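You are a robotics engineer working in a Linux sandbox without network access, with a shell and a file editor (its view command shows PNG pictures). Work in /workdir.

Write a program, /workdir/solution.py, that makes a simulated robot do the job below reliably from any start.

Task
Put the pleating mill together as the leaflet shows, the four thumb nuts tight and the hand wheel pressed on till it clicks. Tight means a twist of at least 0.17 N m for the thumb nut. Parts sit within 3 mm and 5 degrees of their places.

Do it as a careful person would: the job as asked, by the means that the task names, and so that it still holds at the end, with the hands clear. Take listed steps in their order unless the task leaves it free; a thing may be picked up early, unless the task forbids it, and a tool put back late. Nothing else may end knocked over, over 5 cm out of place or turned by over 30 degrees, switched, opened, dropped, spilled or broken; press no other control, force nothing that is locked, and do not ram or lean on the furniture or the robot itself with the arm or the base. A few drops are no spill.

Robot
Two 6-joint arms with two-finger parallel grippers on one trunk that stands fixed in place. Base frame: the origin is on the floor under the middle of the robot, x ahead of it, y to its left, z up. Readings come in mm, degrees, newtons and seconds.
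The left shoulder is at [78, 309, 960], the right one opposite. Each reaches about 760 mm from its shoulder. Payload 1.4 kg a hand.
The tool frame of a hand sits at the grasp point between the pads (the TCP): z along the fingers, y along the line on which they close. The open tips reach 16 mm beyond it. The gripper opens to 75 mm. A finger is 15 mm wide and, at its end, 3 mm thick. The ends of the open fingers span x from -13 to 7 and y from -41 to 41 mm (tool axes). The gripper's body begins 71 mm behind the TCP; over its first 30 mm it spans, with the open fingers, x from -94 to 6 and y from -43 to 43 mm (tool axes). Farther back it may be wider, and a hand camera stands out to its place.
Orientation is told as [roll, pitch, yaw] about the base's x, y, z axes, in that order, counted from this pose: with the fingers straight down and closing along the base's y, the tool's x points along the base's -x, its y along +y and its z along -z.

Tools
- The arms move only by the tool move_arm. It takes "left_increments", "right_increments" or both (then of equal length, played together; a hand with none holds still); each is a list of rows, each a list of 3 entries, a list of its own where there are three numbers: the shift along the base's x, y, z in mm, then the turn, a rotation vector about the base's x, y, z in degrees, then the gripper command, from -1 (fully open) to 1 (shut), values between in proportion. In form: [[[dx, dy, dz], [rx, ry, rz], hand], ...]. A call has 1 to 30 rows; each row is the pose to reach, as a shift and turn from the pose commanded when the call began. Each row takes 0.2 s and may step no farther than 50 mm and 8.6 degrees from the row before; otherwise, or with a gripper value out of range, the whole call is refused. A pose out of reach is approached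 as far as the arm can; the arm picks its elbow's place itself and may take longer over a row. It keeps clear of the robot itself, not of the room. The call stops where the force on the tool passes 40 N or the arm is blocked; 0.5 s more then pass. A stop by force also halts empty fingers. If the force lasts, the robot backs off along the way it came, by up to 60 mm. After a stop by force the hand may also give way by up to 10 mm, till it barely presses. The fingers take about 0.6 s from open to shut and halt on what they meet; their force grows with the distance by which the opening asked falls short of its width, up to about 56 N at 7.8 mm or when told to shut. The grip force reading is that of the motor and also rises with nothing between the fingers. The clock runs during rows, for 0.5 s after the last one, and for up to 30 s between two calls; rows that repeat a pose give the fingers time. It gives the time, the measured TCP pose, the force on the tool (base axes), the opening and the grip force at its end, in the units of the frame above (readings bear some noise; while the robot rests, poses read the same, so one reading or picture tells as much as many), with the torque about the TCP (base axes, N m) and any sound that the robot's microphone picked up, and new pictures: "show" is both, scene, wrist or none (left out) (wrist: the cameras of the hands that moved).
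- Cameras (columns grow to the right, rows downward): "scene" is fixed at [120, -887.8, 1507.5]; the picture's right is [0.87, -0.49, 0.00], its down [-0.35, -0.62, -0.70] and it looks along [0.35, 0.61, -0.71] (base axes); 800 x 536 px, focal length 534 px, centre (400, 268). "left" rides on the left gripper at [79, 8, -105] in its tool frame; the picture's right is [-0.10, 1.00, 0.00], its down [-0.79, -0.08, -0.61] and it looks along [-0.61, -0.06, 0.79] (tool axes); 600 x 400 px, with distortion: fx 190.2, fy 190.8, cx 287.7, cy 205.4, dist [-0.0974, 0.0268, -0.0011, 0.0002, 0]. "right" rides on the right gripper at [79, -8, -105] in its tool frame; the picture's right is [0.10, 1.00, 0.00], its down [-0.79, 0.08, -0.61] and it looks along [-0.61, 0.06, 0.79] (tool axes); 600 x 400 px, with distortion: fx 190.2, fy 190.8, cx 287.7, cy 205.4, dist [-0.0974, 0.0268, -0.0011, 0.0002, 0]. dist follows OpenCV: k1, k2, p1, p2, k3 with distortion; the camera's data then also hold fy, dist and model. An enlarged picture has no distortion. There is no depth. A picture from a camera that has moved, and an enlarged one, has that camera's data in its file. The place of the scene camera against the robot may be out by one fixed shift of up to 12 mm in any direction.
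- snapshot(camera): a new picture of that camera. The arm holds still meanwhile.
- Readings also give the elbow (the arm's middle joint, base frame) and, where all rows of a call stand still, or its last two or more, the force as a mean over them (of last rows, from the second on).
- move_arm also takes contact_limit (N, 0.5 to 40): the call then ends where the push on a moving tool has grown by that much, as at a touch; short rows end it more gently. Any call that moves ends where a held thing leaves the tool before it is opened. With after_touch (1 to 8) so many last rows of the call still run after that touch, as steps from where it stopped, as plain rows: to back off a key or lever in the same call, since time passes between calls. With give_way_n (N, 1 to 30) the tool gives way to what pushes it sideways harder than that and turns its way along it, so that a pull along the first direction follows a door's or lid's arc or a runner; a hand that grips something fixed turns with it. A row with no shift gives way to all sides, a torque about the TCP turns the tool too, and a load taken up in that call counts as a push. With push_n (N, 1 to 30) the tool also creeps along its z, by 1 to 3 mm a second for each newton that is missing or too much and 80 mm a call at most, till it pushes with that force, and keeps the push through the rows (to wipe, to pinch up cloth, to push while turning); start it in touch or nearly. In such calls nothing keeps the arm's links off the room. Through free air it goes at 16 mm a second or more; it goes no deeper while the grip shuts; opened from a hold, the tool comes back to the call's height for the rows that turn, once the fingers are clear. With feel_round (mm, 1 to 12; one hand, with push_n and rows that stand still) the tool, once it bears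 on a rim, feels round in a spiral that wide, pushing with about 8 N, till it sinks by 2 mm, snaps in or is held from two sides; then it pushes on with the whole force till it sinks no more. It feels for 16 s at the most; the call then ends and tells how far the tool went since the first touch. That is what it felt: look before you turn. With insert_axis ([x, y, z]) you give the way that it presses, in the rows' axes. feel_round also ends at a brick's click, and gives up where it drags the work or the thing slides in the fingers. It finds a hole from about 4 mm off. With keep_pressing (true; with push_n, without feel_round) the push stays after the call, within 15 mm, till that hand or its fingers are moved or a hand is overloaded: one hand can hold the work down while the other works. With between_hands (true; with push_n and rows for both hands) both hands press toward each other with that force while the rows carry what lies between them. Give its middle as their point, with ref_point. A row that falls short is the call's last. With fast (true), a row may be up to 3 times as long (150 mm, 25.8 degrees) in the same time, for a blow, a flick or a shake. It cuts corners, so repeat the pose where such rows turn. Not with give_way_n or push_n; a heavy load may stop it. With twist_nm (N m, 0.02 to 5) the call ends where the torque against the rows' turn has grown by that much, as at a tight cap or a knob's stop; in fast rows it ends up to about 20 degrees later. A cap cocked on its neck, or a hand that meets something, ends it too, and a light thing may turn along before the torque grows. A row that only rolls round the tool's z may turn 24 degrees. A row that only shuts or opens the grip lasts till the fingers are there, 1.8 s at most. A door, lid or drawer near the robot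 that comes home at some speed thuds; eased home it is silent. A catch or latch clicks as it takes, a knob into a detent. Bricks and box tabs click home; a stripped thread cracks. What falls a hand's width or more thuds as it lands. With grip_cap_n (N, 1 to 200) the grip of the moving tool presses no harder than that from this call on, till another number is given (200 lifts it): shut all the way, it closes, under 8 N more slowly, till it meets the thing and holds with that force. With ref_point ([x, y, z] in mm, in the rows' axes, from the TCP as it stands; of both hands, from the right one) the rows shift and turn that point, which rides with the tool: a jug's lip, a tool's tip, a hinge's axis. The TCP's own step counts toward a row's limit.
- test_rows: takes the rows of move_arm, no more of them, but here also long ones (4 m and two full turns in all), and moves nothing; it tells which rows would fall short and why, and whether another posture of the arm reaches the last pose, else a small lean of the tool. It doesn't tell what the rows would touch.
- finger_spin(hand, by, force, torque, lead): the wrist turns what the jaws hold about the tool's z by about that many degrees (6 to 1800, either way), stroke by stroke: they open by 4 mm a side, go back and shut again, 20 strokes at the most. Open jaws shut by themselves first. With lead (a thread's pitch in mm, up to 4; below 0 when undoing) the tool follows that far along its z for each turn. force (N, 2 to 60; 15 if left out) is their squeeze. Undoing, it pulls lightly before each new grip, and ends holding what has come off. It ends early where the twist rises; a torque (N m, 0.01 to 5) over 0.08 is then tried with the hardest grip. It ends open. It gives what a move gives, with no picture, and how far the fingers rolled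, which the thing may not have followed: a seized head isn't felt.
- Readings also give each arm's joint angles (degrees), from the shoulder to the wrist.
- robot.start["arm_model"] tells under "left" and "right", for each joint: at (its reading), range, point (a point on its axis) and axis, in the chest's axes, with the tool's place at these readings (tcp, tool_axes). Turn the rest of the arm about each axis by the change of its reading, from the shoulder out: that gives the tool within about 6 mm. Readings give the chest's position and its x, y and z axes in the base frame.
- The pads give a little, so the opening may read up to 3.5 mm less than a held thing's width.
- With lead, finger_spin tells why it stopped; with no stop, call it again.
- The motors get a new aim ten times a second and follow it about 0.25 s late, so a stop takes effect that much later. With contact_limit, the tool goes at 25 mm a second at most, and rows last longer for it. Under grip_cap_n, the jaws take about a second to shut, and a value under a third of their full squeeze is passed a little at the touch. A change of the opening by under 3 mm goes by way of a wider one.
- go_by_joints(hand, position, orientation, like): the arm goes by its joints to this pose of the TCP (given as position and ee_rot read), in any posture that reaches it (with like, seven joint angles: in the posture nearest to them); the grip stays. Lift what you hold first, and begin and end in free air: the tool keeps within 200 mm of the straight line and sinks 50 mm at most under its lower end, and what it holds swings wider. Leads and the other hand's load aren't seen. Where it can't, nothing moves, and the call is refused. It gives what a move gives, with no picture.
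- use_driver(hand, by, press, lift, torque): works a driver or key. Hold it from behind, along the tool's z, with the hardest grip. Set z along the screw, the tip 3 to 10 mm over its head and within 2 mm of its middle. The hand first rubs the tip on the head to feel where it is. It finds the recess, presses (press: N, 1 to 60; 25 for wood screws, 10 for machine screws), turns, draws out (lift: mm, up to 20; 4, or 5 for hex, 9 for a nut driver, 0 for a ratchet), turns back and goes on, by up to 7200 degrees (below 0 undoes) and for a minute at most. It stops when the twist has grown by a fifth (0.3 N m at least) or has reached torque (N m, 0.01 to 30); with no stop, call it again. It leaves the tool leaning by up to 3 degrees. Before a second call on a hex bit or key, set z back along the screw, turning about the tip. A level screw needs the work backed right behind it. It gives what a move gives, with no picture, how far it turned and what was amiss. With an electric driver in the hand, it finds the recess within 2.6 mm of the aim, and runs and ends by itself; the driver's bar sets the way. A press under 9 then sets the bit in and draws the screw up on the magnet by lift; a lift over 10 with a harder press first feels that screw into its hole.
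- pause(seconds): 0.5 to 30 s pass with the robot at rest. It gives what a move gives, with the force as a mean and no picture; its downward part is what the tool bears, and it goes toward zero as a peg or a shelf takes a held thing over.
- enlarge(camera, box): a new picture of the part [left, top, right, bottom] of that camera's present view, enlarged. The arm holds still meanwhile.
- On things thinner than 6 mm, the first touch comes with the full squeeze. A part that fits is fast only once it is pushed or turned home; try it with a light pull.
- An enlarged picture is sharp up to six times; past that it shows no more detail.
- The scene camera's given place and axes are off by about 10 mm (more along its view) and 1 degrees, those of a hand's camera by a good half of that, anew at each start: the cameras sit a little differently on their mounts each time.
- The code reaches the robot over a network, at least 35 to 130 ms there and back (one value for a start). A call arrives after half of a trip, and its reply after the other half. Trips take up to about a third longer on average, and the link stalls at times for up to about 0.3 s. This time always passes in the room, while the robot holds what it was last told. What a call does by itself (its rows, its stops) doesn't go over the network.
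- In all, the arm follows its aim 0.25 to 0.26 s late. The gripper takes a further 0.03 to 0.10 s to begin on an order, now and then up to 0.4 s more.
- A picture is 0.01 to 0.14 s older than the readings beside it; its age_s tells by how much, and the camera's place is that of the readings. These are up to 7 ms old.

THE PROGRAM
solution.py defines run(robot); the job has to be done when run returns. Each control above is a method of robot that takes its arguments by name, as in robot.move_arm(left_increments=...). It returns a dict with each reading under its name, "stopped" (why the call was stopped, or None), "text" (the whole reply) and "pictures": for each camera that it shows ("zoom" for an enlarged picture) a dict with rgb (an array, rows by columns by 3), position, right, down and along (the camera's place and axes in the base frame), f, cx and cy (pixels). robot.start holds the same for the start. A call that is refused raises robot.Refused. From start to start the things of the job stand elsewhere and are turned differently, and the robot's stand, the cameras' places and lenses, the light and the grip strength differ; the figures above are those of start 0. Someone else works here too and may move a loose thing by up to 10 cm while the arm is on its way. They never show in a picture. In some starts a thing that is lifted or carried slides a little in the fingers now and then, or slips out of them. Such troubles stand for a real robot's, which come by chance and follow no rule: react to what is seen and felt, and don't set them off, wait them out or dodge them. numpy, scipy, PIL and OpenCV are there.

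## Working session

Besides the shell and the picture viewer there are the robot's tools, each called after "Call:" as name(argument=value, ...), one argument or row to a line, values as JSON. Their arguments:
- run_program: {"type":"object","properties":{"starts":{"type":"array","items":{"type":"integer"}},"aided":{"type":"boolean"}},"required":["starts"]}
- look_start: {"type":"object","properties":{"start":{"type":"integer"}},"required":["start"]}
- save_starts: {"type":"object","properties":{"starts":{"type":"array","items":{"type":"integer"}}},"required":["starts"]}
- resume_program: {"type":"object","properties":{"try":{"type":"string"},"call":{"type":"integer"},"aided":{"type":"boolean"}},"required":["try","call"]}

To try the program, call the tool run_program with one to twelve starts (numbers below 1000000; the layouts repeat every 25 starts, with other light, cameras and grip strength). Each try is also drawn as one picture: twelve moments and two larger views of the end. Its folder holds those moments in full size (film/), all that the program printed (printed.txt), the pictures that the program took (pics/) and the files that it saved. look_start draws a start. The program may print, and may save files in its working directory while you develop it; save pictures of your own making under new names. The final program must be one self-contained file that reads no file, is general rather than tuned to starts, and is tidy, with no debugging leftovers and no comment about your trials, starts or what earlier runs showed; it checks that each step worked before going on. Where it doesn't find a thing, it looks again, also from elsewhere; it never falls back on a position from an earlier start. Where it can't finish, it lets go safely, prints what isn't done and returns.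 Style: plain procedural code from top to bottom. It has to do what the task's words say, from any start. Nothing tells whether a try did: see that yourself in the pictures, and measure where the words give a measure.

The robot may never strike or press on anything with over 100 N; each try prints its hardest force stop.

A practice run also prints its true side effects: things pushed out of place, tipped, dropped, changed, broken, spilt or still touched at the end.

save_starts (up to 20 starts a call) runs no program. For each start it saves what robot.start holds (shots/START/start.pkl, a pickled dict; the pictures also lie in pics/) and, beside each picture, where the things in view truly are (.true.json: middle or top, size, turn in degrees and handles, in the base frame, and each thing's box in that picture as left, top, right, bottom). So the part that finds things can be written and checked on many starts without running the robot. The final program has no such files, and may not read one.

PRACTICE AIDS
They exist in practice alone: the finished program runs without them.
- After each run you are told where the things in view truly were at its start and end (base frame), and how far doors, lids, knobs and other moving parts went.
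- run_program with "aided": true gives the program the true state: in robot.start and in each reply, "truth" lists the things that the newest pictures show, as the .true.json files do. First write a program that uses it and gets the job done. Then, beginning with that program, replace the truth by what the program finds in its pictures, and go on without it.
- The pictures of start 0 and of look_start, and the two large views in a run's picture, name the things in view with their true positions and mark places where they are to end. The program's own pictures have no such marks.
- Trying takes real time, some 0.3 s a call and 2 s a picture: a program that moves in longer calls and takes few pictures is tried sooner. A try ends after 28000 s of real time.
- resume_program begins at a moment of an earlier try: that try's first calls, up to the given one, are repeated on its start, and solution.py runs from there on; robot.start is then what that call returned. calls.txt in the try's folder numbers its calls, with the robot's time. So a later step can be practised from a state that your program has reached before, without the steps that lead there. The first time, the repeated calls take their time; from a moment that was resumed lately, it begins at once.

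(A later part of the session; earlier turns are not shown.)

```bash
cd /workdir; cat src/j_fastening.py
```

```text
# ---------------------------------------------------------------- the nuts and the wheel
# The arms do not reach every post with the fingers upright, so the leaning hand swings round the nut's axis.

NUT_TRAVEL, NUT_PITCH, NUT_OPENING, TIGHT = 6.2, 1.25, 37.0, 0.17


def stroke_of(hand, nut, grasp):
    """The longest stroke that the hand can make round the nut: the grasp in its middle, and how far it goes to either side."""
    tools = np.array([nut @ pose(R=rz(yaw)) @ grasp for yaw in range(0, 360, 4)])
    clear = headroom(tools - pose([0, 0, NUT_TRAVEL]) + np.eye(4), hand_points(hand, NUT_OPENING), height_maps(others_than()))[0] > -2
    strokes = runs_back(clear & (room_to_move(hand, tools) > STROKE_ROOM))
    half = 2.0 * (strokes.max() - 1)
    return pose(R=rz(4 * strokes.argmax() - half)) @ grasp, half


def swing_round(hand, nut, grasp, yaw, pace=7.8, sink=0, **options):
    """Swings the hand round the nut's axis till the grasp is turned by yaw."""
    start = yaw_of(aimed_pose(hand) @ inv(grasp))
    path = [shifted(nut, [0, 0, -sink]) @ pose(R=rz(start + (yaw - start) * share)) @ grasp
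            for share in eased(int(abs(yaw - start) / pace) + 1, 3 if pace < 8 else 4)]
    return follow(hand, path, fast=pace > 8, **options)


def start_nut(hand, seat):
    """Sets the held nut on the tip of its post and gives it a first stroke. Gives the mill's pose as it appears, or None.

    Depth shows poorly in a picture: the nut is on the post if it lies on the same ray, or comes to rest at one place twice."""
    held, tip, rests = arms[hand]['held'], shifted(seat, [0, 0, NUT_TRAVEL]), [np.zeros(3)]
    mill = approach(hand, shifted(tip, [0, 0, 12]))
    for x, y in AIMS[:1] + AIMS:
        mill = None if mill is None or place_for(hand, tip) is None else line_up(hand, shifted(tip, [x, y, 5]), mill)
        if mill is None:
            return None
        lower(hand, mill @ tip, -4.5, 2.2)
        mill = sight(hand, mill)
        if mill is None:
            return None
        miss = offset(mill @ tip, tool_pose(hand) @ held['grip'])
        ray = unit((inv(mill @ tip) @ tool_pose(hand) @ camera_mount(hand))[:3, 3])
        aside = norm(np.cross(miss[:3] - rests, ray))
        rests.append(miss[:3])
        say('ON', miss, aside)  # dev
        if (aside[0] < 1.35 or aside.min() < 0.6) and norm(miss[:3]) < 3.7 and norm(miss[3:5]) < 4:
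            nut = pose((mill @ tip)[:3, 3])
            grasp, half = stroke_of(hand, nut, inv(nut) @ mill @ tip @ inv(held['grip']))
            swing_round(hand, nut, grasp, -half, sink=5, trust=0)
            follow(hand, [nut @ pose(R=rz(-half)) @ grasp] * 2)
            return mill
    return None


def screw_down(hand, thing, seat, grasp, mill):
    """Turns the nut stroke by stroke till it is down and, gripped anew, stands up to twice the twist that counts as tight."""
    nut, height, unseen, firm = pose((mill @ seat)[:3, 3]), NUT_TRAVEL, 0, False
    grasp, half = stroke_of(hand, shifted(nut, [0, 0, height]), grasp)
    advance = NUT_PITCH * half / 180
    say('stroke', half)  # dev
    for stroke in range(int((NUT_TRAVEL + 4) / max(advance, 0.15))):
        set_opening(hand, NUT_OPENING)
        arms[hand]['told'] = None
        swing_round(hand, shifted(nut, [0, 0, height]), grasp, half, 15)
        if stroke < 2 or stroke % 4 == 1 or unseen or firm:
            mill, miss, share = place_in_mill(hand, thing, mill)
            unseen = (unseen + 1) * (share < 0.18)
            nut, height = pose((mill @ seat)[:3, 3]), height if unseen else miss[2]
        if unseen > 2:
            return False
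        place = shifted(nut, [0, 0, height]) @ pose(R=rz(half)) @ grasp
        say('ready', offset(place, tool_pose(hand)))  # dev
        if distance(place, tool_pose(hand))[0] > 7.5:
            move(hand, [raised(hand, tool_pose(hand), 25)], 9)
            wait(0.7)
            come_down(hand, shifted(place, 14 * way_out(place)), 2)
            move(hand, [place], 6)
        follow(hand, [place] * 2, trust=0)
        set_opening(hand, 12)
        if opening_of(hand) < 17:
            unseen = 1
            continue
        pace = 3 if firm else 7.8 if stroke < 2 or height < advance + 0.5 else 15
        stopped = swing_round(hand, shifted(nut, [0, 0, height]), grasp, -half, pace, sink=2, trust=0, twist_nm=2 * TIGHT)
        turned = half - yaw_of(tool_pose(hand) @ inv(grasp))
        say('turned', height, turned, job['reply'][hand + '_wrist_torque'], job['reply'][hand + '_grasp_force'], opening_of(hand))  # dev
        height -= NUT_PITCH * turned / 360
        if firm and stopped and turned < 20 and height < 1.5:
            return True
        firm = bool(stopped)
    return False


def put_nut_on(hand, seat, grasp):
    """Starts the held nut on its post and screws it down."""
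    thing = arms[hand]['held']
    mill = start_nut(hand, seat)
    if mill is None:
        return False
    arms[hand]['held'] = None
    tight = screw_down(hand, thing, seat, grasp, mill)
    let_go(hand, NUT_OPENING, 'loose')
    _, miss, share = place_in_mill(hand, thing, mill)
    thing.update(T=job['mill'] @ shifted(seat, [0, 0, miss[2]]), state='placed' if tight or miss[2] < NUT_TRAVEL - 1 else 'loose')
    if not tight and share < 0.18:
        forget(thing)
    return tight


def push_wheel(hand, wheel, force, lean):
    """Pushes the held wheel along its axis while leaning it a little."""
    grip = arms[hand]['held']['grip']
    if follow(hand, [pose(wheel[:3, 3], turn(lean) @ wheel[:3, :3]) @ inv(grip)] * 3, trust=0, load=(-force * wheel[:3, 1], grip[:3, 3])):
        arms[hand]['load'] = NO_LOAD


def press_wheel_on(hand, seat):
    """Slides the held wheel onto the stub and presses, harder and then rocking it, till it clicks."""
    held, entry, out = arms[hand]['held'], ENTRIES['hand wheel'][0], -job['mill'][:3, 1]
    mill = approach(hand, shifted(seat, [0, -entry - 12, 7]))
    for z, x in 1.4 * np.array(AIMS[:1] + AIMS):
        mill = None if mill is None or place_for(hand, seat) is None else line_up(hand, shifted(seat, [x, -entry - 4, z]), mill, out)
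        if mill is None:
            break
        move(hand, [shifted(aimed_pose(hand), -out * (entry + 4))], 2.2, trust=0)
        mill = sight(hand, mill)
        if mill is None:
            break
        miss = offset(mill @ seat, tool_pose(hand) @ held['grip'])
        say('WHEEL', miss, job['reply'][hand + '_force'])  # dev
        if miss[1] < 3 - entry or norm(miss[::2]) > 3:
            continue
        wheel, job['heard'] = shifted(tool_pose(hand) @ held['grip'], out * miss[1]), ''
        leans = [angle * np.array(axis) for angle in (3, 6) for axis in ([1, 0, 0], [0, 0, 1], [-1, 0, 0], [0, 0, -1])]
        for force, lean in [(force, np.zeros(3)) for force in (3, 5, 7, 9)] + [(force, lean) for force in (9, 12) for lean in leans]:
            push_wheel(hand, wheel, force, lean)
            clicked = 'snap' in job['heard'] or 'click' in job['heard']
            say('press', force, lean, offset(mill @ seat, tool_pose(hand) @ held['grip']), job['reply'][hand + '_force'], job['heard'])  # dev
            if clicked:
                break
        push_wheel(hand, wheel, norm(arms[hand]['load'][0]) / 2, np.zeros(3))
        push_wheel(hand, wheel, 0, np.zeros(3))
        if clicked:
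            let_go(hand, held['opening'], 'held')
            place_in_mill(hand, held, mill)  # dev
            held.update(T=job['mill'] @ seat, state='placed')
            return 'pop' not in job['heard']
    move(hand, [shifted(tool_pose(hand), out * (entry + 8))], 4)
    return False
```

```bash
cd /workdir; cat src/z_run.py
```

```text
# ---------------------------------------------------------------- the job

STEPS = ([('cheek', (0, y, 0)) for y in (43, -43)] + [('steel roller', (0, 0, 24)), ('brass roller', (0, 0, 49.8)), ('feed block', (-44, 0, 0))]
         + [('side guide', (-44, y, 36)) for y in (23, -23)] + [('tray', (47.4, 0, 0))] + [('pressure bar', (0, y, 58)) for y in (43, -43)]
         + [('spring', (x, y, 70)) for x, y in POSTS] + [('top plate', (0, 0, 90))] + [('thumb nut', (x, y, 94.4)) for x, y in POSTS]
         + [('hand wheel', (0, -66, 23.7))])
MILL_SURVEY = [(420, -110, 15), (450, -200, 20), (420, -20, 20), (470, -110, 25), (380, -160, 8), (450, -300, 20)]


def look_at_fingers(hand):
    lens = arms[hand]['lens']
    return enlarged(hand, np.array([-0.62, -0.29, 0.62, 0.54]) * lens['f'] + [lens['cx'], lens['cy']] * 2)


def find_mill():
    """Looks for the base from one place after another, and takes the first good sight of it as the start of the calibration."""
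    for x, y, tilt in MILL_SURVEY:
        move('right', [pose([x, y, 990], tool_turn(8, tilt))], opening=FULL_OPENING)
        wait(0.5)
        view = look_wide('right')
        T, share = find_base(view, red_places(view), span(42, 6))
        say('base', share, T is not None and (T[:3, 3], turn_of(T)))  # dev
        if share > 0.45 and abs(T[2, 3] - BASE_TOP) < 30 and lean_of(T) < 12:
            job['mill'] = pose([T[0, 3], T[1, 3], BASE_TOP], rz(yaw_of(T)))
            note_sighting(view, T)
            return True
    return False


def get_ready():
    """Finds how the cameras sit, where the mill stands, how the arms err and where the parts lie. Gives what was not found."""
    job.update(sightings=[], things=[])
    for hand, T in (('left', pose([330, 400, 960], tool_turn(10, 5))), ('right', pose([420, -110, 990], tool_turn(8, 15)))):
        views = [look_at_fingers(hand)]
        move(hand, [T], opening=22)
        error, share = fit_camera_mount(views + [look_at_fingers(hand)])
        say('mount', hand, error, share)  # dev
        arms[hand]['mount error'] = arms[hand]['errors'][10:16] = error
    if not find_mill() or not calibrate_arm('right', 5):
        return ['base']
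    park('right')
    if not calibrate_arm('left', 5):
        return ['base']
    arms['left']['parked'] = False
    job['things'] = [{'kind': 'base', 'T': job['mill'], 'state': 'fixed'}]
    say('mill', job['mill'][:3, 3], yaw_of(job['mill']), arms['right']['errors'], arms['left']['errors'], job['misses'].std(0))  # dev
    for fallen in (False, True):
        survey(fallen)
        take_doubtful()
    job['table'] = table_map()
    return missing_kinds()


def find_again():
    """Looks for parts that are not where they were; what stood on the rack may have gone with it."""
    if any(kind in ON_RACK for kind in missing_kinds()):
        job['things'] = [thing for thing in job['things'] if thing['kind'] != 'rack']
    survey(True, job.pop('last seen', None))
    take_doubtful()


def mount(plan, seat):
    """Puts the part that was picked up by this plan into its seat."""
    hand, thing, back = plan['hand'], plan['thing'], inv(plan['same'])
    thing.update(seat=seat, place=plan['place'], opening=plan['openings'][1], grip=thing['grip'] @ back, planned=thing['planned'] @ back)
    if thing['kind'] == 'thumb nut':
        return put_nut_on(hand, seat, plan['same'] @ plan['grasp'])
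    if thing['kind'] == 'hand wheel':
        return press_wheel_on(hand, seat)
    return seat_tray(hand, plan['place']) if thing['kind'] == 'tray' else insert(hand, plan['place'])


def carry_out(plan, seat):
    """Rakes the part, or takes it to its seat or to the table, as planned; the hand ends empty. Tells whether the part is seated."""
    hand, thing = plan['hand'], plan['thing']
    if 'shift' in plan:
        rake(plan)
        return False
    say('PLAN', thing['kind'], hand, 'place' in plan, plan['cost'], plan['width'], plan['grasp'][:3, 3], [(T[:3, 3], round(tilt_of(T)), round(room_to_move(hand, T))) for T in plan['tools']], np.array(plan['openings']))  # dev
    if not pick(plan):
        thing['shunned'] = thing.get('shunned', []) + [plan['tools'][0]]
        if len(thing['shunned']) > 3 and thing['state'] == 'loose':
            forget(thing)
    elif 'place' not in plan:
        put_down(hand, plan['tools'][1] @ inv(plan['grasp']), plan['openings'][1])
    elif mount(plan, seat):
        return True
    if arms[hand]['held'] is not None:
        say('ASIDE')  # dev
        set_aside(hand)
    return False


def bring_out():
    """Moves parts that the growing mill would shut off to open places, while it is still bare."""
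    for kind, last in {kind: k for k, (kind, _) in enumerate(STEPS) if kind not in ON_RACK}.items():
        built = [{'kind': other, 'T': job['mill'] @ pose(p), 'state': 'placed'} for other, p in STEPS[:last]]
        for attempt in range(5):
            if 'last seen' in job:
                find_again()
            plan = cheapest([early_plan(thing, pose(STEPS[last][1]), built) for thing in things_of(kind, 'loose')])
            if plan is None:
                break
            carry_out(plan, None)


def do_step(kind, seat):
    """Gets one part into its seat, by way of other places where need be, and anew after each mishap."""
    placed = len(things_of(kind, 'placed'))
    for attempt in range(14):
        if 'last seen' in job or not things_of(kind, 'loose'):
            find_again()
        if not things_of(kind, 'loose') or len(things_of(kind, 'placed')) > placed:
            return False
        plan = plan_step(kind, seat)
        if plan is None or plan['cost'] > 30 + attempt:
            plan = rake_plan(things_of(kind, 'loose')) or plan
        if plan is None:
            forget(things_of(kind, 'loose')[0])
        elif carry_out(plan, seat):
            return True
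    return False


def assemble():
    """Goes through the leaflet's steps in their order, and stops at one that fails."""
    while job['done'] < len(STEPS):
        kind, p = STEPS[job['done']]
        mark(kind)  # dev
        if job['done'] >= STOP: return  # dev
        if not do_step(kind, pose(p)):
            return
        job['done'] += 1


def run(robot):
    start_arms(robot)
    job['done'] = 0
    try:
        missing = get_ready()
        if missing:
            print('Not found:', ', '.join(missing))
        if 'base' not in missing:
            bring_out()
            assemble()
            for hand in HANDS:
                park(hand)
    except robot.Refused as refusal:
        print('A call was refused:', refusal)
    if job['done'] < len(STEPS):
        print('Not done:', ', '.join(kind for kind, _ in STEPS[job['done']:]))
    else:
        print('The mill is put together: the nuts are tight and the wheel has clicked on.')
```

```bash
cd /workdir; cat src/a_math.py src/b_arms.py src/c_shapes.py
```

```text
import numpy as np
import cv2
from scipy.optimize import least_squares
from scipy.spatial import ConvexHull
from scipy.spatial.transform import Rotation


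# ---------------------------------------------------------------- poses (4 x 4, mm and degrees)

def turn(vector):
    return cv2.Rodrigues(np.radians(np.asarray(vector, float)))[0]


def turn_of(R):
    return np.degrees(Rotation.from_matrix(R[:3, :3]).as_rotvec())


def rx(angle):
    return turn([angle, 0, 0])


def ry(angle):
    return turn([0, angle, 0])


def rz(angle):
    return turn([0, 0, angle])


def pose(p=(0, 0, 0), R=None):
    T = np.eye(4)
    T[:3, 3] = p
    if R is not None:
        T[:3, :3] = R
    return T


def inv(T):
    return pose(-T[:3, :3].T @ T[:3, 3], T[:3, :3].T)


def apply(T, points):
    return np.asarray(points, float) @ T[:3, :3].T + T[:3, 3]


def shifted(T, d):
    return pose(T[:3, 3] + d, T[:3, :3])


def nudged(T, x):
    """T shifted by x[:3] and turned by x[3:], both in its own axes."""
    return T @ pose(x[:3], turn(x[3:]))


def offset(A, B):
    """The nudge that takes A to B."""
    D = inv(A) @ B
    return np.r_[D[:3, 3], turn_of(D)]


def norm(v):
    return np.linalg.norm(v, axis=-1)


def unit(v):
    return v / np.maximum(norm(v), 1e-9)[..., None]


def wrap(angle, period=360):
    return (angle + period / 2) % period - period / 2


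def yaw_of(T):
    return np.degrees(np.arctan2(T[1, 0] - T[0, 1], T[0, 0] + T[1, 1]))


def lean_of(T):
    return np.degrees(np.arccos(np.clip(T[2, 2], -1, 1)))


def box_corners(low, high):
    return np.array([[x, y, z] for x in (low[0], high[0]) for y in (low[1], high[1]) for z in (low[2], high[2])], float)


# ---------------------------------------------------------------- the arms
# The readings come from the motors. The true pose differs from them by joint offsets, a sag under gravity
# and a shift, which are found from pictures; all poses below are true ones unless they are called read.
# An arm's errors are 6 offsets, 4 sags, 6 for its camera's mount and the tool's 3 in the home posture.

HANDS = ('right', 'left')
SIDE = {'left': 1, 'right': -1}
LIMITS = np.array([[-148, 173], [-88, 118], [2, 175], [-88, 88], [2, 178], [-118, 118]], float)
DOWN = np.diag([-1.0, 1.0, -1.0])
WRIST_TO_TCP = np.array([44, 0, 166.3])
UPPER_ARM, FOREARM, FOREARM_BEND = 264.0, np.hypot(245, 60), np.degrees(np.arctan2(60, 245))
FRICTION_LAG = np.array([0.11, 0.27, 0.12, 0.17, 0.1, 0.1])
STIFFNESS = np.array([80, 80, 80, 10, 10, 10.0])
NO_LOAD = (np.zeros(3), np.zeros(3))
FULL_OPENING = 75.0
HOME = np.array([0, 8, 95, 77, 90, 0.0])

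job = {}
arms = {}


def tool_turn(yaw, tilt, lean=0.0):
    """Fingers down, then tilted forward about the line on which they close, leaned along it, and yawed."""
    return rz(yaw) @ rx(lean) @ ry(-tilt) @ DOWN


def arm_axis(hand):
    return np.array([60.0, 300.0 * SIDE[hand], 960.0])


def bearing(hand, p):
    d = np.asarray(p)[:2] - arm_axis(hand)[:2]
    return np.degrees(np.arctan2(d[1], d[0]))


def chain(hand, q):
    """The tool's pose at these joint angles, and the moments of the arm's weight about joints 2 to 5."""
    s, first = SIDE[hand], rz(-SIDE[hand] * q[0])
    shoulder = arm_axis(hand) + 20 * first[:, 0]
    elbow = shoulder + first @ ry(q[1]) @ [0, 0, UPPER_ARM]
    knuckle = elbow + first @ ry(q[1] + q[2] - 90) @ [245, 0, 60]
    link = first @ ry(q[1] + q[2] + q[3] - 180)
    wrist = knuckle - 74 * link[:, 2]
    R = link @ rx(s * (q[4] - 90)) @ rz(s * q[5]) @ DOWN
    points, masses = np.array([shoulder, elbow, knuckle, wrist, wrist + 60 * R[:, 2]]), np.array([0, 1.15, 0.7, 0.5, 0.8])
    levers = [masses[k + 1:] @ (points[k + 1:] - points[k]) for k in range(4)]
    axes = [first[:, 1]] * 3 + [s * link[:, 0]]
    moments = [(lever[0] * axis[1] - lever[1] * axis[0]) / 100 for lever, axis in zip(levers, axes)]
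    return pose(wrist + R @ WRIST_TO_TCP, R), np.array([0] + moments + [0])


def joints_for(hand, T):
    """The joint angles for one pose or a stack of them, and by how much the arm could stretch farther."""
    s, R = SIDE[hand], T[..., :3, :3]
    wrist = T[..., :3, 3] - R @ WRIST_TO_TCP - arm_axis(hand)
    yaw = np.arctan2(wrist[..., 1], wrist[..., 0])
    c, n, M = np.cos(yaw)[..., None], np.sin(yaw)[..., None], R @ DOWN
    ahead, aside, up = c * M[..., 0, :] + n * M[..., 1, :], c * M[..., 1, :] - n * M[..., 0, :], M[..., 2, :]
    pitch = np.arctan2(ahead[..., 2], up[..., 2])
    out, high = norm(wrist[..., :2]) - 20 + 74 * np.sin(pitch), wrist[..., 2] + 74 * np.cos(pitch)
    stretch = np.hypot(out, high)
    fold = np.arccos(np.clip((stretch ** 2 - UPPER_ARM ** 2 - FOREARM ** 2) / (2 * UPPER_ARM * FOREARM), -1, 1))
    rise = np.arctan2(out, high) - np.arctan2(FOREARM * np.sin(fold), UPPER_ARM + FOREARM * np.cos(fold))
    angles = [-s * yaw, rise, fold, pitch - rise - fold, -s * np.arcsin(np.clip(aside[..., 2], -1, 1)),
              s * np.arctan2(aside[..., 0], aside[..., 1])]
    q = np.degrees(np.stack(angles, -1)) + [0, 0, FOREARM_BEND, 180 - FOREARM_BEND, 90, 0]
    return q, UPPER_ARM + FOREARM - stretch


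def bent(hand, q, errors):
    return q + errors[:6] + np.r_[0, errors[6:10], 0] * chain(hand, q)[1]


def shift_of(hand, errors):
    return errors[16:] + chain(hand, HOME)[0][:3, 3] - chain(hand, bent(hand, HOME, errors))[0][:3, 3]


def true_pose(hand, q):
    """Where the tool is when the motors read q."""
    return shifted(chain(hand, bent(hand, q, arms[hand]['errors']))[0], arms[hand]['shift'])


def motor_joints(hand, T):
    errors = arms[hand]['errors']
    q = joints_for(hand, shifted(T, -arms[hand]['shift']))[0]
    guess = 2 * q - bent(hand, q, errors)
    return guess + q - bent(hand, guess, errors)


def room_to_move(hand, T):
    """At least 0 where the arm reaches the pose or poses T with something to spare, in mm and degrees."""
    room = np.inf
    for shift, offsets in ((np.zeros(3), 0), (arms[hand]['shift'], arms[hand]['errors'][:6])):
        q, slack = joints_for(hand, T - pose(shift) + np.eye(4))
        spare = np.minimum(q - offsets - LIMITS[:, 0], LIMITS[:, 1] - q + offsets).min(-1)
        room = np.minimum(room, np.minimum(2 * (spare - 4), slack - 4))
    return room


def read_pose(hand, reply):
    turned = Rotation.from_euler('xyz', reply[hand + '_ee_rot'], degrees=True).as_matrix()
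    return pose(reply[hand + '_position'], turned @ DOWN)


def picture_pose(picture):
    u, _, v = np.linalg.svd(np.c_[picture['right'], picture['down'], picture['along']])
    return pose(picture['position'], u @ v)


def note(reply):
    """Keeps the newest readings."""
    job['reply'], job['heard'] = reply, job.get('heard', '') + str(reply.get('heard') or '')
    for hand in HANDS:
        arms[hand]['read'] = joints_for(hand, read_pose(hand, reply))[0]
    return reply.get('stopped') or ('out of reach' if 'out of reach' in reply.get('text', '') else None)


def tool_pose(hand):
    return true_pose(hand, arms[hand]['read'])


def opening_of(hand):
    return job['reply'][hand + '_grip_width']


def start_arms(robot):
    for hand in HANDS:
        lens = robot.start['pictures'][hand]
        arms[hand] = {'errors': np.zeros(19), 'shift': np.zeros(3), 'lag': np.zeros(6), 'told': None, 'opening': FULL_OPENING,
                      'load': NO_LOAD, 'held': None, 'lens': lens, 'mount': inv(read_pose(hand, robot.start)) @ picture_pose(lens)}
    job['robot'] = robot
    note(robot.start)


def between(A, B, share):
    """A pose on the way from A to B; the wrist goes straight, which keeps it within reach."""
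    R = turn(turn_of(B[:3, :3] @ A[:3, :3].T) * share) @ A[:3, :3]
    a, b = apply(A, -WRIST_TO_TCP), apply(B, -WRIST_TO_TCP)
    return pose(a + (b - a) * share + R @ WRIST_TO_TCP, R)


def distance(A, B):
    return norm(A[:3, 3] - B[:3, 3]), norm(turn_of(A[:3, :3] @ B[:3, :3].T))


def eased(count, ramp):
    """Shares of a way, row by row, that start and end softly so that the arm does not swing."""
    return np.cumsum(np.convolve(np.ones(count), np.ones(ramp))) / (count * ramp)


def straight(A, B, step=42.0, swing=7.0):
    """Rows from A to B."""
    length, angle = distance(A, B)
    count, pace = int(max(length / step, angle / swing)) + 1, max(length, 4 * angle)
    ramp = 5 if pace / count > 15 and pace > 50 else 3 if pace / count > 6 else 1
    return [between(A, B, share) for share in eased(count, ramp)]


def grip_value(opening):
    return float(np.clip(1 - 2 * opening / FULL_OPENING, -1, 1))


def aim_for(hand, q):
    """What the arm has to be told so that it comes to the joint angles q despite friction and its load.

    The load is a force in the base's axes and the point in the tool's frame on which it acts."""
    force, point = arms[hand]['load']
    if force.any():
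        here, *there = [apply(chain(hand, q + change)[0], point) for change in np.eye(7, 6, -1) * np.degrees(0.001)]
        q = q - np.degrees((there - here) @ force / STIFFNESS)
    return chain(hand, q + FRICTION_LAG * arms[hand]['lag'])[0]


def follow(hand, path, opening=None, trust=1.0, load=None, **options):
    """Takes the tool through the poses, one in each row; gives the reason if it was stopped.

    The next move counts from where the arm has come to rest (trust 1), from what it was told (trust 0, if
    something may hold it up) or from in between."""
    arm = arms[hand]
    joints = arm['read'] if arm['told'] is None else arm['told']
    aims, openings = [aim_for(hand, joints)], [None]
    arm.update(told=None, load=load or arm['load'])
    for T, width in zip(path, np.broadcast_to(arm['opening'] if opening is None else opening, len(path))):
        q = motor_joints(hand, T)
        arm['lag'], joints = np.clip(arm['lag'] + (q - joints) / 0.04, -1, 1), q
        last, aim = aims[-1], aim_for(hand, q)
        count = int(np.max(np.divide(distance(last, aim), [48, 8.3])) / (3 if options.get('fast') else 1)) + 1
        aims += [between(last, aim, (k + 1) / count) for k in range(count)]
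        openings += [width] * count
    for first in range(0, len(aims) - 1, 30):
        start, rows = aims[first], []
        for T, arm['opening'] in zip(aims[first + 1:first + 31], openings[first + 1:]):
            rows.append([(T[:3, 3] - start[:3, 3]).tolist(), turn_of(T[:3, :3] @ start[:3, :3].T).tolist(), grip_value(arm['opening'])])
        stopped = note(job['robot'].move_arm(**{hand + '_increments': rows}, show='none', **options))
        if stopped:
            say('STOPPED', stopped)  # dev
            return stopped
    arm['told'] = joints + trust * (arm['read'] - joints) if trust < 1 else None
    return None


def aimed_pose(hand):
    return tool_pose(hand) if arms[hand]['told'] is None else true_pose(hand, arms[hand]['told'])


def move(hand, poses, step=42.0, swing=7.0, **options):
    """Goes straight from pose to pose."""
    poses = [aimed_pose(hand)] + list(poses)
    return follow(hand, [T for A, B in zip(poses[:-1], poses[1:]) for T in straight(A, B, step, swing)], **options)


def set_opening(hand, opening, **options):
    arms[hand]['opening'] = opening
    rows = [[[0, 0, 0], [0, 0, 0], grip_value(opening)]]
    return note(job['robot'].move_arm(**{hand + '_increments': rows}, show='none', **options))


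def wait(seconds):
    note(job['robot'].pause(seconds=seconds))
# ---------------------------------------------------------------- shapes
# A shape has edge samples (point, tangent, radius: a radius other than 0 stands for the outline of a
# cylinder round that point) and convex solids, which hide edges and which the hand must keep clear of.

def new_shape():
    return {'edges': np.zeros((0, 7)), 'solids': [], 'hulls': [], 'corners': np.zeros((0, 3))}


def add_line(shape, a, b, radius=0.0, gap=3.0):
    a, b = np.array(a, float), np.array(b, float)
    n = max(1, int(round(norm(b - a) / gap)))
    points = a + (b - a) * ((np.arange(n) + 0.5) / n)[:, None]
    for r in {radius, -radius}:
        rows = np.c_[points, np.tile(unit(b - a), (n, 1)), np.full(n, r)]
        shape['edges'] = np.vstack([shape['edges'], rows])


def ring(centre, radius, n, axis=2):
    a = (np.arange(n) + 0.5) * 2 * np.pi / n
    return np.array(centre, float) + radius * np.roll(np.c_[np.cos(a), np.sin(a), 0 * a], axis - 2, 1)


def add_circle(shape, centre, radius, axis=2, gap=2.2):
    n = max(8, int(round(2 * np.pi * radius / gap)))
    points = ring(centre, radius, n, axis)
    tangents = np.cross(np.eye(3)[axis], points - centre) / radius
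    shape['edges'] = np.vstack([shape['edges'], np.c_[points, tangents, np.zeros(n)]])


def add_solid(shape, points):
    hull = ConvexHull(points)
    shape['solids'].append(np.unique(np.round(hull.equations, 5), axis=0))
    shape['hulls'].append(np.asarray(points, float)[hull.vertices])
    shape['corners'] = np.vstack(shape['hulls'])


def add_loop(shape, points, radius=0.0, gap=3.0):
    for a, b in zip(points, np.roll(points, -1, 0)):
        add_line(shape, a, b, radius, gap)


def rectangle(x0, x1, y0, y1, z):
    return np.array([[x0, y0, z], [x1, y0, z], [x1, y1, z], [x0, y1, z]], float)


def add_box(shape, low, high, gap=3.0):
    bottom, top = (rectangle(low[0], high[0], low[1], high[1], z) for z in (low[2], high[2]))
    add_loop(shape, bottom, gap=gap)
    add_loop(shape, top, gap=gap)
    for a, b in zip(bottom, top):
        add_line(shape, a, b, gap=gap)
    add_solid(shape, box_corners(low, high))


def add_rod(shape, start, length, radius, axis=2, ends=(0, 1), gap=3.0):
    start = np.array(start, float)
    tips = [start, start + length * np.eye(3)[axis]]
    add_line(shape, tips[0], tips[1], radius, gap)
    for k in ends:
        add_circle(shape, tips[k], radius, axis)
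    add_solid(shape, np.vstack([ring(p, radius, 8 if radius < 6 else 14, axis) for p in tips]))


def joined(parts):
    """One shape made of several, given as (shape, pose)."""
    whole = new_shape()
    for shape, T in parts:
        edges, R = shape['edges'], T[:3, :3]
        whole['edges'] = np.vstack([whole['edges'], np.c_[apply(T, edges[:, :3]), edges[:, 3:6] @ R.T, edges[:, 6]]])
        whole['solids'] += [planes @ inv(T) for planes in shape['solids']]
        whole['hulls'] += [apply(T, corners) for corners in shape['hulls']]
    return dict(whole, corners=np.vstack(whole['hulls']))
```

```bash
cd /workdir; cat src/g_finding.py
```

```text
# ---------------------------------------------------------------- finding the parts
# A thing has a kind, a pose T and a state: loose, held, placed or fixed.

KINDS = {  # how many, colour, after how many degrees it looks the same again
    'rack': (1, 'wood', 360),
    'top plate': (1, 'red', 180),
    'spring': (4, 'blue', 0),
    'side guide': (2, 'green', 180),
    'pressure bar': (2, 'gold', 180),
    'feed block': (1, 'wood', 180),
    'tray': (1, 'white', 180),
    'thumb nut': (4, 'black', 0),
    'cheek': (2, 'grey', 180),
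    'steel roller': (1, 'grey', 360),
    'brass roller': (1, 'gold', 180),
    'hand wheel': (1, 'black', 360),
}
ON_RACK = {'steel roller': (0, 0, 23), 'brass roller': (57.5, 0, 25), 'hand wheel': (-62, 0, 26.5)}
UPRIGHT = (0, 0, 1)
FALLEN = {  # the axes that may point up once a part has fallen over
    'cheek': [(0, 1, 0), (1, 0, 0), (0, 0, -1)], 'feed block': [(0, 1, 0), (1, 0, 0)], 'side guide': [(0, 1, 0)], 'pressure bar': [(0, 1, 0)],
    'tray': [(0, 1, 0), (1, 0, 0), (0, 0, -1)], 'spring': [(1, 0, 0)], 'thumb nut': [(1, 0, 0), (0, 0, -1)], 'hand wheel': [(0, -1, 0), (0, 1, 0)]}
SURVEY = [('right', 490, -150, 24), ('right', 490, -440, 24), ('right', 400, -460, 10), ('right', 400, -130, 10),
          ('left', 400, 200, 10), ('left', 490, 150, 24), ('left', 490, 340, 24), ('left', 350, 330, 3), ('left', 350, 40, 3),
          ('right', 350, -290, 3), ('right', 540, -300, 32), ('right', 470, -580, 20), ('left', 520, 60, 32)]


def up_of(T):
    """The axis of a part that points up."""
    return tuple(int(share) for share in np.round(T[2, :3] / np.abs(T[2, :3]).max() / 1.999))


def rest_pose(kind, up):
    """The pose of a part that lies on the plane z = 0 with this axis up, its middle over the origin."""
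    R = rx(180) if up[2] < 0 else turn(90 * np.cross(up, UPRIGHT))
    corners = SHAPES[kind]['corners'] @ R.T
    return pose(-np.r_[(corners.min(0) + corners.max(0))[:2] / 2, corners[:, 2].min()], R)


def settled(kind, T):
    """The pose into which a part that is set down leaning falls."""
    rest, corners = rest_pose(kind, up_of(T)), apply(T, SHAPES[kind]['corners'])
    return pose([*apply(T, inv(rest)[:3, 3])[:2], corners[:, 2].min()], rz(yaw_of(T @ inv(rest)))) @ rest


def solids(things):
    return [(SHAPES[thing['kind']], thing['T']) for thing in things]


def corners_of(thing):
    return apply(thing['T'], SHAPES[thing['kind']]['corners'])


def things_of(kind, *states):
    return [thing for thing in job['things'] if thing['kind'] == kind and (not states or thing['state'] in states)]


def others_than(*things):
    return [other for other in job['things'] if other['state'] != 'held' and all(other is not thing for thing in things)]


def missing_kinds():
    return [kind for kind in KINDS if len(things_of(kind)) < KINDS[kind][0]]


def silhouette(view, things, grow=0):
    mask = np.zeros(view['rgb'].shape[:2], np.uint8)
    for shape, T in things:
        for corners in shape['hulls']:
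            points = apply(T, corners)
            if np.all((points - view['T'][:3, 3]) @ view['T'][:3, 2] > 10):
                cv2.fillConvexPoly(mask, cv2.convexHull(np.round(project(view, points) * 8).astype(np.int32)), 1, shift=3)
    return (cv2.dilate(mask, np.ones((2 * grow + 1,) * 2)) if grow else mask) > 0


def pixels_per_mm(view, p):
    return view['f'] / norm(p - view['T'][:3, 3])


def busy_mask(view):
    """Where there are edges, as opposed to the bare table."""
    return np.clip(2.5 * cv2.blur(edge_strength(view)[0].max(0).clip(0), (5, 5)), 0, 1)


def likeness(view, kind, T, others):
    """How well the colours bear out that a part of this kind is at T: it fills its outline and ends there."""
    colour, part = KINDS[kind][1], [(SHAPES[kind], T)]
    mask, grow = colour_mask(view, colour), int(3 * pixels_per_mm(view, T[:3, 3])) + 2
    inside = silhouette(view, part) & ~silhouette(view, view['hand'] + [other for other in others if other[0] is not SHAPES['rack']], 2)
    around = silhouette(view, part, 2 * grow) & ~silhouette(view, part, grow)
    cover = mask[inside].mean() if inside.sum() > 30 else 0.6
    stray = (busy_mask(view) if colour == 'grey' else mask) * ~silhouette(view, view['hand'] + others, 2 * grow)
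    spill = stray[around].mean() if around.any() else 0
    return min((cover + 0.35 * (colour == 'white')) / 0.6, 1) * (1 - spill)


def hole_factor(view, T, others):
    """A cheek may be as grey as the table, but the two dark holes in its top tell it apart: a factor for its score."""
    points = apply(T, [ring([x, 0, 58 * (T[2, 2] > 0)], radius, 12) for x in (-26, 26) for radius in (2, 7)])
    pixels = project(view, points)
    if abs(T[2, 2]) < 0.9 or not in_picture(view, pixels).all() or hidden(view['T'][:3, 3], points[:, ::3].reshape(-1, 3), view['hand'] + others).any():
        return 1.0
    tone = sample(view['tone'], pixels).mean(2)
    return 0.7 + 1.3 * np.clip(np.min(np.percentile(tone[1::2], 20, axis=1) - tone[::2].mean(1)) / 45, 0, 1)


def share_in_sight(view, shape, T, others):
    facing = ~hidden(view['T'][:3, 3], outline(view, shape['edges'], T)[0], [(shape, T)])
    return len(seen_edges(view, shape, T, others)) / max(facing.sum(), 1)


def spread_on_table(view, T, around):
    """The stiffness of a fit that lets a part slide and turn on the table but not tip; its height shows only from close by."""
    R, close = np.kron(np.eye(2), T[:3, :3]), norm(T[:3, 3] - view['T'][:3, 3]) < 225
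    return R.T @ np.diag(1 / np.square([6, 6, 3 if close else 1, 0.3, 0.3, around])) @ R


def search(view, kind, T, reach, yaws, others):
    """The best pose of a part that is shifted along the table from T and turned by one of the yaws, and a score from 0 to 1."""
    shape, step = SHAPES[kind], max(reach / 7, 1.5)
    others = [other for other in others if norm(other[1][:2, 3] - T[:2, 3]) < 250]
    slack = int(np.clip(0.8 * step * pixels_per_mm(view, T[:3, 3]), 2, 7))
    poses = [pose(T[:3, 3], rz(yaw) @ T[:3, :3]) for yaw in yaws]
    T, _ = best_match(view, shape, poses, grid(span(reach, step), span(reach, step), [0]), others, slack)
    reaches = np.maximum(np.array([2.5, 2, 1.5, 1, 0.7, 0.5, 0.3]) * slack, 2)
    T = fit_shape([view], shape, T, spread_on_table(view, T, 8 if len(yaws) > 1 else 0.1), others, reaches)[0]
    share = min(edge_support(view, shape, T, others) * (hole_factor(view, T, others) if kind == 'cheek' else 1), 1)
    job['why'] = (share, share_in_sight(view, shape, T, others), likeness(view, kind, T, others))  # dev
    return T, share * min(share_in_sight(view, shape, T, others) / 0.6, 1) * likeness(view, kind, T, others)


def search_near(view, kind, T, others, reach=8):
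    return search(view, kind, T, reach, span(reach, 4) if KINDS[kind][2] or lean_of(T) > 20 else [0], others)


def places_of(view, kind, fallen):
    """Where else the view has the colour of this kind. A part that has fallen may also lie on the base or the rack."""
    count, colour, _ = KINDS[kind]
    size = np.ptp(SHAPES[kind]['corners'], axis=0)
    grounds = things_of('base') * (colour != 'red') + things_of('rack') * (colour != 'wood') if fallen else []
    mask = colour_mask(view, colour) * ~silhouette(view, view['hand'] + solids(others_than(*grounds)), 4)
    mask, count = (mask * busy_mask(view), 24) if colour == 'grey' else (mask, count + 2)
    places = peaks_on_plane(view, mask, TABLE + 0.6 * size[2], size.max() / 2, 0.12, count)
    for p in places:
        p[2] = TABLE
        for ground in grounds:
            low, high = np.sort(apply(inv(ground['T']), [p]) - SHAPES[ground['kind']]['hulls'][0], 0)[[0, -1]]
            p[2] += (high - low)[2] * np.all(low[:2] * high[:2] < 0)
    return places


def stray_edges(view, shape, T):
    """How much of an edge the picture shows within a part's outline where the part has none."""
    scale, plain = pixels_per_mm(view, T[:3, 3]), np.uint8(silhouette(view, [(shape, T)]) & ~silhouette(view, view['hand'], 3))
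    size, plain = np.sqrt(plain.sum() + 1), cv2.erode(plain, np.ones((2 * int(2 * scale) + 3,) * 2))
    for pixel in outline(view, shape['edges'][seen_edges(view, shape, T)], T)[1]:
        cv2.circle(plain, np.int32(pixel), int(1.8 * scale) + 2, 0, -1)
    return np.sum(edge_strength(view)[0].max(0).clip(0) * plain) / size


def search_rests(view, kind, p, fallen, found=()):
    """The best pose and score of a part that stands near p or, if it may have fallen, lies there in any way."""
    shape, others = SHAPES[kind], solids(others_than())
    for up in [UPRIGHT] + FALLEN.get(kind, []) * fallen:
        yaws = np.arange(0, max(KINDS[kind][2], 1) if up == UPRIGHT else 360, 10.0)
        found += (search(view, kind, shifted(rest_pose(kind, up), p), 6 + np.ptp(shape['corners'], axis=0).max() / 5, yaws, others),)
    plain = fallen and KINDS[kind][2] == 180
    return max(found, key=lambda one: one[1] * np.exp(0.12 * (up_of(one[0]) == UPRIGHT) - (plain and 0.1 * stray_edges(view, shape, one[0]))))


def look_at(hand, kind, T, around=14):
    corners = apply(T, SHAPES[kind]['corners'])
    return look(hand, box_corners(corners.min(0) - [around, around, 0], corners.max(0) + [around, around, 0]))


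def reaches_into(thing, other):
    return penetrates(SHAPES[other['kind']], apply(inv(other['T']) @ thing['T'], SHAPES[thing['kind']]['edges'][None, :, :3]), 3)[0]


def is_taken(kind, T):
    """Whether a thing is known to be at this place, or a part there would overlap with the mill or with one of its own kind."""
    part = {'kind': kind, 'T': T}
    firm = things_of('base') + things_of(kind, 'loose') + [thing for thing in job['things'] if thing['state'] == 'placed']
    return (any(norm(thing['T'][:3, 3] - T[:3, 3]) < 14 for thing in others_than())
            or any(reaches_into(part, thing) or reaches_into(thing, part) for thing in firm))


def add_thing(view, kind, T, fallen):
    """Adds a part that was seen in this view to the things, and with the rack what stands on it."""
    job['things'].append({'kind': kind, 'T': T, 'state': 'fixed' if kind == 'rack' else 'loose'})
    for name, p in ON_RACK.items() if kind == 'rack' else ():
        if name in missing_kinds() and (not fallen or search_near(view, name, T @ pose(p), solids(others_than()))[1] > 0.25):
            job['things'].append({'kind': name, 'T': T @ pose(p), 'state': 'loose'})


def confirm(hand, kind, T, fallen):
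    """Takes a closer look at a candidate, and adds it to the things if it holds up, or to the doubtful ones if it nearly does."""
    view, corners = look_at(hand, kind, T, 28), apply(T, SHAPES[kind]['corners'])
    T, score = search_near(view, kind, T, solids(others_than()), 5)
    if fallen:
        T, score = search_rests(view, kind, np.r_[corners.mean(0)[:2], corners[:, 2].min()], fallen, ((T, score),))
    say('confirm', kind, T[:3, 3], up_of(T), yaw_of(T), score, np.array(job['why']))  # dev
    if score > 0.31 and not is_taken(kind, T):
        add_thing(view, kind, T, fallen)
    elif score > 0.22:
        job['doubtful'].append((score, view, kind, T, fallen))


def take_doubtful():
    """Lets the best of the doubtful sightings stand for parts that are still missing; each is checked from close by before it is gripped."""
    for _, view, kind, T, fallen in sorted(job['doubtful'], key=lambda sighting: -sighting[0]):
        if kind in missing_kinds() and not is_taken(kind, T):
            say('doubtful', kind, T[:3, 3], _)  # dev
            add_thing(view, kind, T, fallen)


def find_in_view(hand, fallen):
    view = look_wide(hand)
    for kind in KINDS:
        if kind in missing_kinds() and (fallen or kind not in ON_RACK):
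            found = [search_rests(view, kind, p, fallen) for p in places_of(view, kind, fallen)]
            for T, score in sorted(found, key=lambda one: -one[1]):
                if score > 0.18 and kind in missing_kinds() and not is_taken(kind, T):
                    say('candidate', kind, T[:3, 3], score)  # dev
                    confirm(hand, kind, T, fallen)


def survey(fallen, near=None):
    """Looks over the table till every part is found, first where one was last known to be."""
    stops, job['doubtful'] = [(hand, pose([x, y, 985], tool_turn(0, tilt))) for hand, x, y, tilt in SURVEY], []
    if near is not None:
        hand = min(HANDS, key=lambda hand: norm(arm_axis(hand)[:2] - near[:2]))
        poses = viewpoints(hand, np.r_[near[:2], TABLE], (290, 340, 400), (0, 12, 24, 36, 48))
        stops.sort(key=lambda stop: norm(apply(stop[1], [-40, 0, 240])[:2] - near[:2]))
        stops = [(hand, T) for T in poses[np.argsort(tilt_of(poses) + 0.2 * poses[:, 2, 3] + 20 * poses[:, 0, 0])[:1]]] + stops
    for hand, T in stops:
        if missing_kinds():
            travel(hand, T, FULL_OPENING)
            wait(0.5)
            find_in_view(hand, fallen)
```

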